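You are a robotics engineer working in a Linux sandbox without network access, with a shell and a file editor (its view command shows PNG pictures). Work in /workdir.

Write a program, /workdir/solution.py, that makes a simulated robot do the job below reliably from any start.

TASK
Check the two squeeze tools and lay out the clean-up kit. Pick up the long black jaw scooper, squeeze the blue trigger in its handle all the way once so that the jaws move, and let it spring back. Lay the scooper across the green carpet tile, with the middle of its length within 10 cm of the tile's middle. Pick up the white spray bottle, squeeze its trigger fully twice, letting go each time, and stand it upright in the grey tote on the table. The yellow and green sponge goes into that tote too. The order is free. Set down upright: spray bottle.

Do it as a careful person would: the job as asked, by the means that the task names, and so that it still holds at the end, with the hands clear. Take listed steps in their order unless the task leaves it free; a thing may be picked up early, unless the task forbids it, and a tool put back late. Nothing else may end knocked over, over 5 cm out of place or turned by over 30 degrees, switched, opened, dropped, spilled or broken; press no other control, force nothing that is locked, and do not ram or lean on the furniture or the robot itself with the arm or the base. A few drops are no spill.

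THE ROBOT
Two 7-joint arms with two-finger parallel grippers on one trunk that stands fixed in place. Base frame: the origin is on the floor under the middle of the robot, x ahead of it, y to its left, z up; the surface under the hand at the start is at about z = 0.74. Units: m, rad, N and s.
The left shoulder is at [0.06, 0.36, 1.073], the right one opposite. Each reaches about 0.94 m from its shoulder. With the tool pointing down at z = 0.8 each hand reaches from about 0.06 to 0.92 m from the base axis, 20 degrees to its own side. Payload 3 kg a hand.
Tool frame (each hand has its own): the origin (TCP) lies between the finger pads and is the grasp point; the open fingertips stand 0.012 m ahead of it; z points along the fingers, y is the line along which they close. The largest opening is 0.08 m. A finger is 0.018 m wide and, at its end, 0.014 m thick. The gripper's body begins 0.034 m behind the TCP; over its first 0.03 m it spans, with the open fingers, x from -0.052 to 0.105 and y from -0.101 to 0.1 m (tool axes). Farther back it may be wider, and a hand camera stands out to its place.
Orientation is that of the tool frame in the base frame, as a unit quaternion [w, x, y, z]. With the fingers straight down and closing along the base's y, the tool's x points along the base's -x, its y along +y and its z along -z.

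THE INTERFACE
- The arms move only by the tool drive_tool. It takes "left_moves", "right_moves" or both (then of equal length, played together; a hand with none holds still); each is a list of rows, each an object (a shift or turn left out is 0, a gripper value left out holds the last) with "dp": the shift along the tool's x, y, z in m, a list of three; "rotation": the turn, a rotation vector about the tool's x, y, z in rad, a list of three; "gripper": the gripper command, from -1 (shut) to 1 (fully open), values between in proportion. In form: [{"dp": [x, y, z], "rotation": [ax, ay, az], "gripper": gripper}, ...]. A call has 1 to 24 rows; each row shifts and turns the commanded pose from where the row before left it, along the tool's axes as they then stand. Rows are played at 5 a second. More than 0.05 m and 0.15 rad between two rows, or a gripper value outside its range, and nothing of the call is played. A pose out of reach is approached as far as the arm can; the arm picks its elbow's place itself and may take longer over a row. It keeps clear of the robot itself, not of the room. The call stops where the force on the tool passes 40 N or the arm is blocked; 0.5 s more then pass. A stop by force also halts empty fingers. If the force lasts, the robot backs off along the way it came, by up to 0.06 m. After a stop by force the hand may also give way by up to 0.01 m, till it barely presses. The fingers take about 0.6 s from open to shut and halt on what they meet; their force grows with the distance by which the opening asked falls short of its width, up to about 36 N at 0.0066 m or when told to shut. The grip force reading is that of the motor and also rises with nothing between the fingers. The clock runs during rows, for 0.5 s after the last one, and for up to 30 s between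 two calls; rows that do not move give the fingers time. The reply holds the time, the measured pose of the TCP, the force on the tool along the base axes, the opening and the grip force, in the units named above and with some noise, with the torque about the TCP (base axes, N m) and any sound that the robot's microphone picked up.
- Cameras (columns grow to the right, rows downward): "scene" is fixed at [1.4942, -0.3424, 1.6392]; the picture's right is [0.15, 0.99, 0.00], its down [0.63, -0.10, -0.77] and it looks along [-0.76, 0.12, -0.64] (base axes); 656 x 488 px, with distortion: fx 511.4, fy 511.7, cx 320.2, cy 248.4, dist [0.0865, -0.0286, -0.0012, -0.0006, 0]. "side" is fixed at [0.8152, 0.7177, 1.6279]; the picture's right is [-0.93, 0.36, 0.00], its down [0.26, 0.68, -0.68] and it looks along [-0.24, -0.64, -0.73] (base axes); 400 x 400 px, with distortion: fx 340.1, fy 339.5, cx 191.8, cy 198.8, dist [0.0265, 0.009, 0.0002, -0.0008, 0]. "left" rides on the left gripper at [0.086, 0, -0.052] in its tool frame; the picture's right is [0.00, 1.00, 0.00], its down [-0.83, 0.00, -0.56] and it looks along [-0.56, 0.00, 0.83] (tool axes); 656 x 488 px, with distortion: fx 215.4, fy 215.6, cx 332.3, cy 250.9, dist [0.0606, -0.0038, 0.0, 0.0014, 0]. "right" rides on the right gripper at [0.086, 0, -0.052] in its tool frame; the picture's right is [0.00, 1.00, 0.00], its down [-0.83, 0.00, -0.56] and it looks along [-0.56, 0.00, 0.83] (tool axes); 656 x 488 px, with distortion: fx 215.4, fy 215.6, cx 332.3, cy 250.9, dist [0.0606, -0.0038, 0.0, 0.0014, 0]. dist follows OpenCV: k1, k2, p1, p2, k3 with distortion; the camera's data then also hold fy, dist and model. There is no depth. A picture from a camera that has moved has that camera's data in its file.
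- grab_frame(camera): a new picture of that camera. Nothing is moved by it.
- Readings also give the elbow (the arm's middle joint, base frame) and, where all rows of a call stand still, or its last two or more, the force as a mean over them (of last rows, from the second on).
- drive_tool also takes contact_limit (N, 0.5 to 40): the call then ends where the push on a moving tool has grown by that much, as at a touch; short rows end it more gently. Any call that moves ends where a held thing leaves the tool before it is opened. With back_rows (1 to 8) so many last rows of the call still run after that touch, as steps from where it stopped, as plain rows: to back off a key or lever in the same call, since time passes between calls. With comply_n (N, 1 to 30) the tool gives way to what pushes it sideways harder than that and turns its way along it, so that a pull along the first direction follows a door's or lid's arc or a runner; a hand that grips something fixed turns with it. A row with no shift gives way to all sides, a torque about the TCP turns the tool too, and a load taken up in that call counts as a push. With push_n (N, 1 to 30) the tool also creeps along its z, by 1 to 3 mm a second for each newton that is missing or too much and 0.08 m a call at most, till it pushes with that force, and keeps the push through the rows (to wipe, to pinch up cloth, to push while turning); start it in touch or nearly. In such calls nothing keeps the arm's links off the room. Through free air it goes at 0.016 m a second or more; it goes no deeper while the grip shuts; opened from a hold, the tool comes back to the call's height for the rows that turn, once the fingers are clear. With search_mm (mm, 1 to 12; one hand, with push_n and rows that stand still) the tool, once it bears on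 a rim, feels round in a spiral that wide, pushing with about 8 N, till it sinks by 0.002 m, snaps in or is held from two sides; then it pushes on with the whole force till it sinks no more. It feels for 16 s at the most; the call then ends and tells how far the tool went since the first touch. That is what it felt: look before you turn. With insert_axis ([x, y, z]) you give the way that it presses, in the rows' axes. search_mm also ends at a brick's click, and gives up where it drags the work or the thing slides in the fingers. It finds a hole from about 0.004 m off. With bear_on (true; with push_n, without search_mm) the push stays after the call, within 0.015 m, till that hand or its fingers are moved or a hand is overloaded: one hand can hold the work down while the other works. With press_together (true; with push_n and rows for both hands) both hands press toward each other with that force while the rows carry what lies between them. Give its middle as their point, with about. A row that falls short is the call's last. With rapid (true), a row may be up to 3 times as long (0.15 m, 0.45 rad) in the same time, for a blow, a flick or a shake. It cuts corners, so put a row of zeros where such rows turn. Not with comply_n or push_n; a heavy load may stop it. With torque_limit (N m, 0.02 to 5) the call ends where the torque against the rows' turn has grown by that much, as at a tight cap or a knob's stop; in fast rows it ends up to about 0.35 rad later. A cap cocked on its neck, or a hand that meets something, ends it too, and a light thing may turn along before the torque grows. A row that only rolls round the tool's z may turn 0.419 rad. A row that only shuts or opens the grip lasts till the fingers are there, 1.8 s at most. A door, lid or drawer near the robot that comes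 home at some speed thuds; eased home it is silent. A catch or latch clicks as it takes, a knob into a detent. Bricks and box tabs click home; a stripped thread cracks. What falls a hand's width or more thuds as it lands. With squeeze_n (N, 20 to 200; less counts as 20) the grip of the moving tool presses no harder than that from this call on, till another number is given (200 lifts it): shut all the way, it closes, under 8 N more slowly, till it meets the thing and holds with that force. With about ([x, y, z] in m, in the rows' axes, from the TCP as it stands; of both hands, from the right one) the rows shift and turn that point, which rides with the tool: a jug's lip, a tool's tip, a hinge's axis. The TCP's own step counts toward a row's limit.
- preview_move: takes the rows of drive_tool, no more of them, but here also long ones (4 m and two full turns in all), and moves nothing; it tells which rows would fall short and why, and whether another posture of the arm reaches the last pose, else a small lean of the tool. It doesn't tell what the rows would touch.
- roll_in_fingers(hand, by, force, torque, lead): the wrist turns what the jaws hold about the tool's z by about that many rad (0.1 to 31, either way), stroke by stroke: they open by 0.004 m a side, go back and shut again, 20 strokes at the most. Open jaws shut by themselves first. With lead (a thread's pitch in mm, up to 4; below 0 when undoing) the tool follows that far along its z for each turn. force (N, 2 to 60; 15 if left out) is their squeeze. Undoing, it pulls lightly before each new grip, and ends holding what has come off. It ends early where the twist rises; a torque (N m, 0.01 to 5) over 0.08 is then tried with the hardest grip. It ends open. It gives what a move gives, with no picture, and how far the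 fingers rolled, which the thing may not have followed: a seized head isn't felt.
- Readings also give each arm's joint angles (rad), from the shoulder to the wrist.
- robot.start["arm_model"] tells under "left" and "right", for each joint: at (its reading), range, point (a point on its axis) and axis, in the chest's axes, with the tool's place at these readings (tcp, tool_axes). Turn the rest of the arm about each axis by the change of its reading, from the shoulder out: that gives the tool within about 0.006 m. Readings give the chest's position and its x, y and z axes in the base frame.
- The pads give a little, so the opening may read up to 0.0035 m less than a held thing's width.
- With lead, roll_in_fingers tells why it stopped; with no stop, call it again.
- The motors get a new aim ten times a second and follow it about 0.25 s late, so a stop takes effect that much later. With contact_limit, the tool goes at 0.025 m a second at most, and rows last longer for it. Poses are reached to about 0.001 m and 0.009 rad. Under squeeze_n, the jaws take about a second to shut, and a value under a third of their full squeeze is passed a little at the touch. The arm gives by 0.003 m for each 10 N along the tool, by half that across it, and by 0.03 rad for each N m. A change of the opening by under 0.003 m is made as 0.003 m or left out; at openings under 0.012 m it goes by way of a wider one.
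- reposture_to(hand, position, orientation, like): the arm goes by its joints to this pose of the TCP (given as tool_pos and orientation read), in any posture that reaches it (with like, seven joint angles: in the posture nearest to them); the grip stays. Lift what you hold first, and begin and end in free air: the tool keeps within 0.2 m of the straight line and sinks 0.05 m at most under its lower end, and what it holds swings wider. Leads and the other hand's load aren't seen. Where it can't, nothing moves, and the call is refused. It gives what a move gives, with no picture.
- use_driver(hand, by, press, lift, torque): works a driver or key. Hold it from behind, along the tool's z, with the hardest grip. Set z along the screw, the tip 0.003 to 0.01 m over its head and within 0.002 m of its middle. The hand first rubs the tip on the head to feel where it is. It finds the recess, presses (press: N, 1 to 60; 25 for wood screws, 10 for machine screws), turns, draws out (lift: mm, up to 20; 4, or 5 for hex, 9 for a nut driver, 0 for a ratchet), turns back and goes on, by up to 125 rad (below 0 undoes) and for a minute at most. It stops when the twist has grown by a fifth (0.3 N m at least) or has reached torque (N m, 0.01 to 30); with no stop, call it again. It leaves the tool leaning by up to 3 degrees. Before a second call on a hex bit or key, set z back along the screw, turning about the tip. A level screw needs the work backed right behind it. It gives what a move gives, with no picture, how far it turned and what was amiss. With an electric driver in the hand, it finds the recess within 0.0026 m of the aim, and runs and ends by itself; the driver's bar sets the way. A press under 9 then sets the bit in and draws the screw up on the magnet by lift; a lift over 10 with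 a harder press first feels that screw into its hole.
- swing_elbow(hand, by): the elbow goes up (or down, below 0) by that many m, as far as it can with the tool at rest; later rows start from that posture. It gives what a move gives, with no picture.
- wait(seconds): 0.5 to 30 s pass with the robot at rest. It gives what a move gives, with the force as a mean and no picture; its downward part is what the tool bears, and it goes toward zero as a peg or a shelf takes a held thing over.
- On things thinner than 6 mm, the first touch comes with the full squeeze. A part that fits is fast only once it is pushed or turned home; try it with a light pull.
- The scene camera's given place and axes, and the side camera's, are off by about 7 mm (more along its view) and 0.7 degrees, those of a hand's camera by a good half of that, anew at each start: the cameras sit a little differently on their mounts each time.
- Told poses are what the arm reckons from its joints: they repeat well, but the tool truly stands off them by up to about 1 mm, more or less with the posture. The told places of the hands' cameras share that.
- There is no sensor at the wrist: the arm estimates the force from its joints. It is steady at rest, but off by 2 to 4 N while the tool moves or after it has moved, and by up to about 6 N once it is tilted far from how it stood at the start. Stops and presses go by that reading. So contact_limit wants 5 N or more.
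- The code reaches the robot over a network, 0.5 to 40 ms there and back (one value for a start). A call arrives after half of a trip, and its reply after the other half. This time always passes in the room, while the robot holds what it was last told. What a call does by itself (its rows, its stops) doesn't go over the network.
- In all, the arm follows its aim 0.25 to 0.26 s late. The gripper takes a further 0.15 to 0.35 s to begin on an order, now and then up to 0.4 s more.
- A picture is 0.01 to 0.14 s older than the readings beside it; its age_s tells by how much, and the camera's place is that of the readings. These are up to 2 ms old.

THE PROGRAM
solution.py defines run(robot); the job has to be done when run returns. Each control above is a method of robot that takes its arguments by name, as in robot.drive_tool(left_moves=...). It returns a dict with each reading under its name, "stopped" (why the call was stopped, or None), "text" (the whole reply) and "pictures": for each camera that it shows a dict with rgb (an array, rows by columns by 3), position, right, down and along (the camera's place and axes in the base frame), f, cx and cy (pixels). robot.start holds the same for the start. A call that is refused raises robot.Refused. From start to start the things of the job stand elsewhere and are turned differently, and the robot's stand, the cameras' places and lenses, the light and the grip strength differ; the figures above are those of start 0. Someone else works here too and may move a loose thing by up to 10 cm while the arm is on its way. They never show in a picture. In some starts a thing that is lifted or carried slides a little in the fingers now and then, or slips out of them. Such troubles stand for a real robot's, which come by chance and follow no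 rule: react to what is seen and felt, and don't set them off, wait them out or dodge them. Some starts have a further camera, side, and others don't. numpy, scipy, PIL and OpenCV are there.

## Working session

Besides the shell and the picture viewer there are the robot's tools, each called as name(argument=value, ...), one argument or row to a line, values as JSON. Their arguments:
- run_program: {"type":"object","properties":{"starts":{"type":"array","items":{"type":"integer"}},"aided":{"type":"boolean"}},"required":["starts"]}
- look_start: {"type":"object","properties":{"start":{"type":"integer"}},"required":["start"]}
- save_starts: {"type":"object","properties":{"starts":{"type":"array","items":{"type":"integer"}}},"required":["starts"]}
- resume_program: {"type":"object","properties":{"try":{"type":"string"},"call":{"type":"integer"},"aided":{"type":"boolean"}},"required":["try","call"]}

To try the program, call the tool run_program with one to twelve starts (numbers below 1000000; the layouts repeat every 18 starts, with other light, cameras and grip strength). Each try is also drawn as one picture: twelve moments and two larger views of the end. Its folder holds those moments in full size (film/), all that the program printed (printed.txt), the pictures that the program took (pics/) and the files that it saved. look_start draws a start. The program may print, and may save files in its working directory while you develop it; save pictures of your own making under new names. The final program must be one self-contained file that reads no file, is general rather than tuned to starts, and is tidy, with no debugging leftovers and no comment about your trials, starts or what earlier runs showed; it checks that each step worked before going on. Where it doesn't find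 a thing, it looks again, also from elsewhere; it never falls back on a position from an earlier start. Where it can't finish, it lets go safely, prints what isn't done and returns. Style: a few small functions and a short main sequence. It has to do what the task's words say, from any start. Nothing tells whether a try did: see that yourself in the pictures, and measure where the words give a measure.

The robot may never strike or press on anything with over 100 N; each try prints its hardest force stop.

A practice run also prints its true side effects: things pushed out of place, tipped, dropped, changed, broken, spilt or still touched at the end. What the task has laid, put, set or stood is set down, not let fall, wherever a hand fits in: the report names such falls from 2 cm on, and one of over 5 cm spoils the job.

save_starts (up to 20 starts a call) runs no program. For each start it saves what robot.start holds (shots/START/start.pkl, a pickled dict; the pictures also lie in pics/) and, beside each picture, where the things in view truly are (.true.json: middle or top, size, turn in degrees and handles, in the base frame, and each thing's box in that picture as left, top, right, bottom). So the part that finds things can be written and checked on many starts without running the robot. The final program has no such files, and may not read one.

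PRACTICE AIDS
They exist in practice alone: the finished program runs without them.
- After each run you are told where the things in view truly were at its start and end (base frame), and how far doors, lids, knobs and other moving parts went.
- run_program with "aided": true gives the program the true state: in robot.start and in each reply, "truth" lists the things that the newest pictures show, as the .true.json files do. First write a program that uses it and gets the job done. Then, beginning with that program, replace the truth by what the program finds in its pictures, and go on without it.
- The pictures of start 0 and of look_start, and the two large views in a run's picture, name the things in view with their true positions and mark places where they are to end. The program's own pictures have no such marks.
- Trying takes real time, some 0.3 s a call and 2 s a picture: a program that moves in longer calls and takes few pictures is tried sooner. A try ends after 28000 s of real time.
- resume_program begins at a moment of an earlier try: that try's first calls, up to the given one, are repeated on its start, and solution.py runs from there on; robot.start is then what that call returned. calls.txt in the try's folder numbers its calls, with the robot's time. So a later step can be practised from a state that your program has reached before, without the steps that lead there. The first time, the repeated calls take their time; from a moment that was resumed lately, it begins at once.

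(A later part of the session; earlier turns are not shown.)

```bash
cd /workdir && wc dev/main.py && ls dev runs
```

```text
  899  5133 42026 dev/main.py
dev:
base.py
cam.py
e1.py
e2.py
e3.py
e4.py
e5.py
e6.py
harness.py
kin.py
lg.sh
lib.py
logs.py
main.py
main_v1.py
mk.sh
mont.py
off.py
see.py
summ.py
t_4.py
t_avg.py
t_bs.py
t_find.py
t_find2.py
t_fit.py
t_held.py
t_pad.py
t_pad2.py
t_plan.py
t_scan.py
t_scan2.py
t_scan3.py
t_tilt.py
t_v.py

runs:
002_start0
003_start0
004_start0
005_start0
006_start1
006_start2
006_start3
006_start4
006_start5
006_start6
007_start10
007_start11
007_start12
007_start13
007_start14
007_start15
007_start16
007_start17
007_start21
007_start7
007_start8
007_start9
008_start0
008_start1
009_start10
009_start11
009_start12
009_start13
009_start2
009_start3
009_start4
009_start5
009_start6
009_start7
009_start8
009_start9
010_start14
010_start15
010_start16
010_start17
010_start18
010_start20
010_start26
010_start29
010_start3
010_start6
```

```bash
cd /workdir && sed -n 1,480p dev/main.py
```

```text
"""Checks the spray bottle and the jaw scooper and lays out the clean-up kit.

Each thing is a model of coloured convex parts, which is searched for in the hand cameras' pictures and fitted
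again from close by. Parts are given in mm, all else in m and rad.
"""
import itertools
from collections import Counter

import cv2
import numpy as np
from scipy.optimize import minimize
from scipy.spatial.transform import Rotation

X, Y, UP = np.eye(3)
TABLE, TOTE_FLOOR, RIM, BOTTLE_TOP = 0.74, 0.744, 0.92, 1.015
TRAVEL = 1.09
TRIES = 6


class Trouble(Exception):
    """A step did not go as planned."""


def require(condition, complaint):
    if not condition:
        raise Trouble(complaint)


# ---------------------------------------------------------------- geometry

def unit(v):
    return np.asarray(v, float) / np.linalg.norm(v)


def rot(vector):
    return Rotation.from_rotvec(vector).as_matrix()


def wrap(angle):
    return (angle + np.pi) % (2 * np.pi) - np.pi


def frame(z, y):
    z = unit(z)
    y = unit(y - z * np.dot(y, z))
    return np.c_[np.cross(y, z), y, z]


def downward(yaw=0.0, pitch=0.0):
    return rot(UP * yaw) @ rot(Y * pitch) @ frame(-UP, Y)


class Pose:
    """A place p with axes R. Calling it takes points from its own frame to the outer one."""

    def __init__(self, p=(0, 0, 0), R=np.eye(3)):
        self.p, self.R = np.array(p, float), R
        self.yaw = np.arctan2(R[1, 0], R[0, 0])

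    def __call__(self, points):
        return np.asarray(points, float) @ self.R.T + self.p

    def __mul__(self, other):
        return Pose(self(other.p), self.R @ other.R)

    def __add__(self, shift):
        return Pose(self.p + shift, self.R)

    def inverse(self):
        return Pose(-self.R.T @ self.p, self.R.T)

    def at_height(self, z):
        return Pose([*self.p[:2], z], self.R)


def flat(x, y, yaw=0.0, z=TABLE):
    return Pose([x, y, z], rot(UP * yaw))


def apart(a, b):
    return np.linalg.norm(a.p[:2] - b.p[:2])


def box(xs, ys, zs):
    return np.array(list(itertools.product(xs, ys, zs))) / 1000


def rod(a, b, radius):
    turns = np.arange(12) * np.pi / 6
    ring = radius * np.c_[np.cos(turns), np.sin(turns)] @ np.linalg.svd([np.subtract(b, a)])[2][1:]
    return np.r_[ring + a, ring + b] / 1000


def slab(outline, half):
    return np.array([(x, y, z) for x, z in outline for y in (-half, half)]) / 1000


def rails(course, radius):
    return [('black', rod((a, side * v, 0), (b, side * w, 0), radius))
            for side in (-1, 1) for (a, v), (b, w) in zip(course, course[1:])]


def placed(pose, parts):
    return [(colour, pose(part)) for colour, part in parts]


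# ---------------------------------------------------------------- the things

class Thing:
    """half: its outline on the table; sides: how often it looks the same in a turn; looks: the ways it may lie.

    A look is a model, the parts of it to search for, and the likeness that it takes to believe in it.
    """

    def __init__(self, name, half, sides, *looks):
        self.name, self.half, self.sides, self.looks = name, half, sides, looks


PADS = [('black', box((-8, 8.5), (40 * side, 49 * side), (-6.2, 8.5))) for side in (-1, 1)]
CARPET = [('green', box((-160, 160), (-130, 130), (5,)))]
FOAM = [('yellow', box((-46, 46), (-31, 31), (0, 24))), ('green', box((-46, 46), (-31, 31), (24, 32)))]
FOAM_UPSIDE_DOWN = placed(Pose(UP * 0.032, rot(X * np.pi)), FOAM)
TUB = [('grey', np.r_[box((-164, 164), (-134, 134), (0,)), box((-168, 168), (-138, 138), (180,))])]
LIP = [('white', box(xs, ys, (180,))) for s in (-1, 1)
       for xs, ys in (((-170, 170), (139 * s, 149 * s)), ((169 * s, 179 * s), (-140, 140)))]

# The bottle's frame has its origin in the middle of the base, and the nozzle toward -x.
SPRAYER = [('white', slab([(-44, 246), (-44, 270), (18, 270), (34, 261), (42, 235)], 11)),
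           ('green', box((-58, -44), (-7, 7), (251, 267))),
           ('green', slab([(-40, 247), (-33, 247), (-40, 222), (-47, 222)], 6)),
           ('green', slab([(-47, 222), (-40, 222), (-39, 202), (-44, 202)], 6)),
           ('green', rod((0, 0, 210), (0, 0, 231), 16))]
SHOULDER = [('white', rod((0, 0, 180), (0, 0, 210), 13.5)),
            ('white', np.r_[rod((0, 0, 90), (0, 0, 108), 54) * [1, 0.53, 1], rod((0, 0, 176), (0, 0, 177), 15)])]
HEAD_HEIGHT, NECK_HEIGHT, COLLAR = 0.254, 0.192, np.array([0.016, 0, 0.214])
ON_ITS_SIDE = [placed(Pose([-NECK_HEIGHT, 0, 0.029], frame(X, UP * side)), SPRAYER + SHOULDER) for side in (-1, 1)]

# The scooper's frame has its origin in the grip bar, and the jaws toward -x.
HANDLE = (rails([(0, 38), (-6, 47), (-18, 50), (-190, 50), (-232, 39), (-338, 39)], 7)
          + rails([(-65, 35), (-185, 35), (-222, 20), (-240, 20)], 2.5)
          + [('black', rod((0, -37, 0), (0, 37, 0), 12)), ('blue', rod((-63.5, -33, 0), (-63.5, 33, 0), 7)),
             ('black', box((-164, -155), (-45, 45), (-5, 5))), ('black', box((-135, -129), (-35, 35), (-3, 3))),
             ('black', box((-324, -236), (-38, 38), (-15, 15)))])
SHAFT = (rails([(-338, 39), (-385, 50), (-570, 50)], 7) + rails([(-324, 20), (-348, 20), (-385, 35), (-555, 35)], 2.5)
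         + [('black', box((-398, -389), (-45, 45), (-5, 5))), ('black', box((-518, -511), (-35, 35), (-3, 3)))])
SCOOPER_AT_REST = Pose([0.33, 0, 0.012], rot(Y * 0.104))
CROSSBAR = Pose([-0.3935, 0, -0.002], frame(-UP, X))
FRAME = placed(SCOOPER_AT_REST, HANDLE + SHAFT)

TILE = Thing('tile', (0.16, 0.13), 2, (CARPET, CARPET, 0.25))
SPONGE = Thing('sponge', (0.048, 0.032), 2, (FOAM, FOAM[1:], 0.34), (FOAM_UPSIDE_DOWN, FOAM_UPSIDE_DOWN[:1], 0.45))
TOTE = Thing('tote', (0.18, 0.15), 2, (TUB + LIP, TUB, 0.36))
BOTTLE = Thing('spray bottle', (0.056, 0.03), 1, (SPRAYER, SPRAYER[:2], 0.3))
FALLEN = Thing('fallen bottle', (0.135, 0.03), 1, *((model, model[:-1], 0.3) for model in ON_ITS_SIDE))
SCOOPER = Thing('scooper', (0.345, 0.06), 1, (FRAME, [part for part in FRAME if part[0] == 'black'], 0.24))


# ---------------------------------------------------------------- seeing

FAINT = {'green': 0.2, 'yellow': 0.2, 'blue': 0.2, 'black': 0.15, 'grey': 0.15, 'white': 0.05}


def fill(image, pixels, ink):
    cv2.fillConvexPoly(image, cv2.convexHull(np.int32(np.clip(pixels, -5000, 5000) * 16)), ink, cv2.LINE_AA, 4)


def contrast(image, valid, blur):
    around = cv2.GaussianBlur(image * valid, (0, 0), blur) / (cv2.GaussianBlur(valid, (0, 0), blur) + 1e-6)
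    return (image - around) * valid


class View:
    """A picture without distortion, as maps of how much each pixel shows of each colour."""

    def __init__(self, picture, white, shift):
        self.K = np.array([[picture['f'], 0, picture['cx']], [0, picture['fy'], picture['cy']], [0, 0, 1]])
        self.camera = Pose(picture['position'], np.transpose([picture[k] for k in ('right', 'down', 'along')])) + shift
        rgb = cv2.GaussianBlur(np.float32(picture['rgb']), (0, 0), 0.7)
        rgba = cv2.undistort(np.dstack([rgb, np.ones_like(rgb[..., 0])]), self.K, np.array(picture['dist']))
        self.valid = np.float32(cv2.erode(rgba[..., 3], np.ones((5, 5))) > 0.99)
        self.white = self.table_colour(rgba[..., :3]) if white is None else white
        r, g, b = np.float32(rgba[..., :3] / self.white).transpose(2, 0, 1)
        low, high = np.minimum.reduce([r, g, b]), np.maximum.reduce([r, g, b])
        maps = {'green': (g - np.maximum(r, b)) / (g + 0.1) / 0.2 - 0.2,
                'yellow': (np.minimum(r, g) - b) / (r + 0.1) / 0.3 - 0.3,
                'blue': (b - np.maximum(r, g)) / (b + 0.1) / 0.2 - 0.3,
                'black': (0.8 - np.maximum.reduce([r, 1.3 * g - 0.3 * r, b])) / 0.5,
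                'grey': np.minimum.reduce([(0.95 - low) / 0.45, (low - 0.15) / 0.12, 10 * low / (high + 0.01) - 7.3]),
                'white': low / 1.3}
        self.maps = {colour: np.clip(values, 0, 1) for colour, values in maps.items()}

    def table_colour(self, rgb):
        samples = self.on_plane(rgb, TABLE, np.arange(0.35, 0.75, 0.01), np.arange(-0.6, 0.5, 0.01)).reshape(-1, 3)
        samples = samples[samples.min(1) > 0]
        return np.median(samples[samples.min(1) >= np.median(samples.min(1))], axis=0)

    def project(self, points):
        q = self.camera.inverse()(points)
        return q[..., :2] / np.maximum(q[..., 2:], 0.005) * self.K.diagonal()[:2] + self.K[:2, 2]

    def on_plane(self, image, z, xs, ys):
        grid = np.stack(np.meshgrid(xs, ys, [z], indexing='ij'), -1)[:, :, 0]
        return cv2.remap(image, np.float32(self.project(grid)), None, cv2.INTER_LINEAR)

    def sight(self, points):
        """How well the view shows these points: the more of them and the nearer, the better."""
        seen = cv2.remap(self.valid, np.float32(self.project(points[None])), None, cv2.INTER_NEAREST).mean()
        return seen ** 2 / np.linalg.norm(points.mean(0) - self.camera.p)

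    def hide(self, points):
        fill(self.valid, self.project(points), 0)


class Patch:
    """The piece of a view round a model, on which that model can be drawn in poses nearby."""

    def __init__(self, view, parts, pose, blur):
        colours = sorted({colour for colour, _ in parts})
        parts = sorted(parts, key=lambda part: -np.linalg.norm(pose(part[1].mean(0)) - view.camera.p))
        self.view, self.blur = view, blur
        self.inks = [[255 * (colour == c) for c in colours] for colour, _ in parts]
        self.points = np.concatenate([part for _, part in parts])
        self.cuts = np.cumsum([len(part) for _, part in parts])[:-1]
        pixels = view.project(pose(self.points))
        self.corner = np.clip(pixels.min(0) - 30, 0, np.subtract(view.valid.shape[::-1], 2)).astype(int)
        end = np.maximum(pixels.max(0) + 30, self.corner + 2).astype(int)
        crop = np.s_[self.corner[1]:end[1], self.corner[0]:end[0]]
        self.valid = view.valid[crop]
        self.gains = np.dstack([np.tanh(contrast(view.maps[c][crop], self.valid, blur) / FAINT[c]) for c in colours])

    def draw(self, pose):
        image = np.zeros(self.gains.shape, np.uint8)
        for pixels, ink in zip(np.split(self.view.project(pose(self.points)) - self.corner, self.cuts), self.inks):
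            fill(image, pixels, ink)
        return image

    def likeness(self, pose):
        """The share of the model's outline that the picture bears out, with most weight on the worst colour."""
        drawn = np.float32(self.draw(pose)) / 255
        ideal = np.dstack([contrast(layer, self.valid, self.blur) for layer in drawn.transpose(2, 0, 1)])
        found, sought = (ideal * self.gains).sum((0, 1)), abs(ideal).sum((0, 1))
        whole = found.sum() / (sought.sum() + 10)
        return (whole + ((found + 10 * whole) / (sought + 10)).min()) / 2


def fit(view, parts, pose, free='xyZ', blurs=(8, 4)):
    """Shifts (xyz) and turns (XYZ) a model about its own axes till it best covers its colours in the view."""
    points = np.concatenate([part for _, part in parts])
    middle = points.mean(0)
    pixel = np.linalg.norm(pose(middle) - view.camera.p) / view.K[0, 0]
    steps = np.diag([pixel] * 3 + [pixel / points.std(0).max()] * 3)[['xyzXYZ'.index(k) for k in free]]

    def moved(values):
        shift, turn = np.split(values @ steps, 2)
        return pose * Pose(middle + shift - rot(turn) @ middle, rot(turn))

    def cost(values):
        return -np.vdot(patch.draw(moved(values)), patch.gains)

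    best = np.zeros(len(free))
    for blur in blurs:
        patch = Patch(view, parts, moved(best), blur)
        for size in (blur, -blur / 3):
            simplex = best + size * np.eye(len(free) + 1, len(free), -1)
            best = minimize(cost, best, method='Nelder-Mead',
                            options={'initial_simplex': simplex, 'xatol': 0.1, 'fatol': np.inf}).x
    return moved(best), patch.likeness(moved(best))


def layer(views, colour, z, xs, ys, blur):
    """The contrast in one colour on a level plane, from all views together; the nearer ones count more."""
    total, weight = 0, 0.2
    for view in views:
        x, y, height = view.camera.p
        nearness = 0.16 / ((xs[:, None] - x) ** 2 + (ys - y) ** 2 + (height - z) ** 2)
        valid, shown = (view.on_plane(image, z, xs, ys) for image in (view.valid, view.maps[colour]))
        total += nearness * np.tanh(contrast(shown, valid, blur) / FAINT[colour])
        weight += nearness * valid
    return np.float32(total / weight)


def scan(views, thing, marks, middle, spread):
    """Yields the likeliest places of a thing, matching each of its marks on the plane at the mark's height."""
    radius = max(np.hypot(*part.T[:2]).max() for _, part in marks)
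    cell = np.clip(radius / 40, 0.004, 0.007)
    blur = max(2.0, thing.half[1] / cell / 6)
    half = int(radius / cell + 3 * blur)
    xs, ys = (np.arange(m - s - radius, m + s + radius, cell) for m, s in zip(middle, spread))
    yaws = np.arange(0, 2 * np.pi / thing.sides, min(0.17, 3 * cell / radius))
    keys = [(colour, TABLE + round(part[:, 2].max(), 2)) for colour, part in marks]
    layers = {key: layer(views, *key, xs, ys, blur) for key in set(keys)}

    def match(yaw):
        stencils = {key: np.zeros((2 * half + 1,) * 2, np.uint8) for key in layers}
        for key, (_, part) in zip(keys, marks):
            fill(stencils[key], flat(0, 0, yaw)(part)[:, 1::-1] / cell + half, 255)
        found, sought = Counter(), Counter()
        for (colour, z), stencil in stencils.items():
            ideal = np.float32(stencil) - cv2.GaussianBlur(np.float32(stencil), (0, 0), blur)
            found[colour] += cv2.filter2D(layers[colour, z], -1, ideal, borderType=cv2.BORDER_CONSTANT)
            sought[colour] += abs(ideal).sum()
        return np.min([found[colour] / sought[colour] for colour in found], axis=0)

    scores = np.array([match(yaw) for yaw in yaws])
    for _ in range(4):
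        k, i, j = np.unravel_index(scores.argmax(), scores.shape)
        yield flat(xs[i], ys[j], yaws[k])
        scores[np.ix_(np.cos(yaws - yaws[k]) > 0.8, abs(xs - xs[i]) < 0.025, abs(ys - ys[j]) < 0.025)] = -np.inf


def confirm(views, thing, model, guess):
    """Fits a guess in each of the three views that show it best. Returns its likeness and its pose."""
    points = guess(np.concatenate([part for _, part in model]))
    views = sorted(views, key=lambda view: -view.sight(points))[:3]
    fits = [fit(view, model, guess, blurs=(7,) if thing.half[1] > 0.1 else (4,)) for view in views]
    grades = sorted(likeness for _, likeness in fits)
    pose = next(pose for pose, likeness in fits if likeness >= grades[-1] - 0.1)
    return max(np.mean(grades[-2:]), grades[-1] - 0.1), pose


def find(views, thing, before=None, close=False):
    """The likeliest pose of a thing on the table, or close to where it was, and its likeness beyond the needed."""
    area = (before.p, (0.12, 0.12)) if close else ((0.6, -0.1), (0.42, 0.68))
    results = []
    for model, marks, needed in thing.looks:
        for guess in filter(None, [before, *scan(views, thing, marks, *area)]):
            likeness, pose = confirm(views, thing, model, guess)
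            results.append((likeness - needed + 0.04 * (guess is before), pose))
    return max(results, key=lambda result: result[0])


# ---------------------------------------------------------------- the hands

class Hand:
    def __init__(self, robot, name):
        self.robot, self.name, self.side = robot, name, 1 if name == 'left' else -1
        self.shoulder = np.array([0.06, 0.36 * self.side, 1.073])
        self.home = Pose([0.42, 0.55 * self.side, 1.2], downward())
        self.white, self.camera_error = None, None
        self.command = 0.08
        self.way_back = []
        self.read(robot.start)

    def read(self, reply):
        def reading(key):
            return reply[f'{self.name}_{key}']
        self.pose = Pose(reading('tool_pos'), Rotation.from_quat(np.roll(reading('orientation'), -1)).as_matrix())
        self.width, self.force = reading('gripper_width'), reading('gripper_force')
        self.roll = reading('joint angles')[6]

    def bearing(self, pose):
        return np.arctan2(*(pose.p - self.shoulder)[1::-1])

    def wrist(self, pose):
        """The wrist's centre, and the way from the tool's axis to it."""
        inward = frame(pose.R[:, 2], self.shoulder - pose.p)[:, 1]
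        return pose([0, 0, -0.207]) + 0.088 * inward, inward

    def reach_left(self, pose):
        return 0.715 - np.linalg.norm(self.wrist(pose)[0] - self.shoulder)

    def roll_left(self, pose):
        yaw = np.arctan2(-pose.R[0, 1], pose.R[1, 1])
        return 2.86 - abs(wrap(self.side * (yaw - self.bearing(pose)) + 0.785))

    def balls(self, pose):
        """Centres and radii of balls that outline the gripper, the wrist and the forearm."""
        wrist, inward = self.wrist(pose)
        span = self.shoulder - wrist
        bend = np.arccos(np.clip((span @ span + 0.393 ** 2 - 0.326 ** 2) / (2 * 0.393 * np.linalg.norm(span)), -1, 1))
        forearm = frame(span, UP) @ [0, np.sin(bend), np.cos(bend)]
        bulge = wrist + 0.075 * np.cross(inward, pose.R[:, 2])
        links = [pose([0, 0, -0.15]), pose([0, 0, -0.22]), wrist, bulge, bulge + 0.08 * forearm,
                 wrist + 0.1 * forearm, wrist + 0.2 * forearm]
        body = pose(box((-52, 0, 52, 105), (-101, -50, 0, 50, 101), (-34, -90)))
        return np.r_[body, links], np.r_[np.zeros(len(body)), np.full(len(links), 0.056)]

    def rows(self, goal, step):
        """Rows along the straight line to a goal, rolling the way that keeps the last joint in its range."""
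        turn = self.pose.R.T @ goal.R
        roll = 2 * np.arctan2(*Rotation.from_matrix(turn).as_quat()[2:])
        joint = self.roll - self.side * (self.bearing(goal) - self.bearing(self.pose))
        roll = -self.side * (wrap(joint - self.side * roll + 0.785) - 0.785 - joint)
        swing = Rotation.from_matrix(turn @ rot(-UP * roll)).as_rotvec()
        shift = goal.p - self.pose.p
        count = int(max(np.linalg.norm(shift) / step, (np.linalg.norm(swing) + abs(roll)) / 0.14)) + 1
        axes = [self.pose.R @ rot(swing * t) @ rot(UP * roll * t) for t in np.linspace(0, 1, count + 1)]
        return [{'dp': (a.T @ shift / count).tolist(), 'rotation': Rotation.from_matrix(a.T @ b).as_rotvec().tolist()}
                for a, b in zip(axes, axes[1:])]

    def drive(self, rows, **options):
        """Plays rows, and tells why they were stopped, if they were."""
        for first in range(0, len(rows), 24):
            try:
                reply = self.robot.drive_tool(**{f'{self.name}_moves': rows[first:first + 24]}, **options)
            except self.robot.Refused as refusal:
                return f'refused: {refusal}'
            self.read(reply)
            if reply['stopped']:
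                return reply['stopped']
        return None

    def move(self, goal, step=0.045, slack=0.012, **options):
        stop = self.drive(self.rows(goal, step), **options)
        require(not stop, stop)
        require(np.linalg.norm(self.pose.p - goal.p) < slack, f'the {self.name} hand fell short of its goal')

    def travel(self, goal):
        """Goes to a pose by way of the free air above all things."""
        if self.pose.p[2] < TRAVEL - 0.01:
            self.move(self.pose.at_height(TRAVEL), slack=0.05)
        if goal.p[2] < TRAVEL:
            self.move(goal.at_height(TRAVEL), slack=0.1)
        self.move(goal, slack=0.1)

    def grip(self, width, shift=0.0):
        self.command = width
        if self.drive([{'gripper': width / 0.04 - 1, 'dp': [0, shift, 0]}] + [{}] * (2 if shift else 5)):
            self.drive([{'gripper': width / 0.04 - 1}] + [{}] * 3)

    def holds(self):
        return self.width > 0.004 and self.force > 1.5 and self.command < 0.06

    def take(self, goal, width, expected, thing):
        """Feels its way down to a grasp, closes the fingers and checks that they met the thing."""
        self.move(goal + UP * 0.035, 0.03, contact_limit=14)
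        self.move(goal, 0.01, contact_limit=10)
        self.grip(width)
        self.way_back = [goal]
        require(self.holds() and abs(self.width - expected) < 0.004, f'the fingers missed the {thing.name}')

    def carry(self, goal, step=0.025, **options):
        self.move(goal, step, **options)
        require(self.holds(), 'the load slipped out of the fingers')
        self.way_back.append(goal)

    def set_down(self, goal, opening=0.08, press=0.012):
        """Lowers the load till something bears it, and lets go."""
        self.carry(goal + UP * 0.03, contact_limit=14)
        for _ in range(3):
            height = self.pose.p[2]
            stop = self.drive(self.rows(goal + UP * -press, 0.005), contact_limit=6)
            if not stop or height - self.pose.p[2] < 0.003:
                break
        require(self.holds(), 'the load slipped out of the fingers')
        self.grip(opening)
        self.way_back = []

    def withdraw(self):
        """Takes a load back the way it came and sets it down there, opens the fingers and goes home."""
        if self.way_back and self.holds():
            for pose in self.way_back[:0:-1]:
                self.drive(self.rows(pose, 0.025))
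            for _ in range(2):
                self.drive(self.rows(self.way_back[0], 0.01), contact_limit=10)
        self.way_back = []
        if self.pose.p[2] < TRAVEL - 0.01:
            self.grip(min(self.width + 0.03, 0.08))
            self.drive(self.rows(self.pose * Pose([0, 0, -0.07]), 0.02))
            self.drive(self.rows(self.pose.at_height(max(TRAVEL, self.pose.p[2])), 0.04))
        if apart(self.pose, self.home) > 0.01 or self.command < 0.08:
            self.grip(0.08)
            self.drive(self.rows(self.home, 0.045))

    def look(self):
        picture = self.robot.grab_frame(camera=self.name)['pictures'][self.name]
        if self.camera_error is None:
            self.calibrate(picture)
        view = View(picture, self.white, self.pose.R @ -self.camera_error)
        for side in (-1, 1):
            inner = side * self.width * 500
            view.hide(self.pose(box((-10, 10), (inner - side, inner + side * 15), (-8, 10))))
            view.hide(self.pose(np.r_[box((-10, 10), (inner + side * 6, inner + side * 18), (-5,)),
                                      box((-14, 14), (inner + side * 12, inner + side * 48), (-50,))]))
        view.valid[430:] = 0
        return view

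    def calibrate(self, picture):
        """Takes the table's colour as white, and the camera's true place from where it shows the open pads."""
        view = View(picture, None, 0.0)
```

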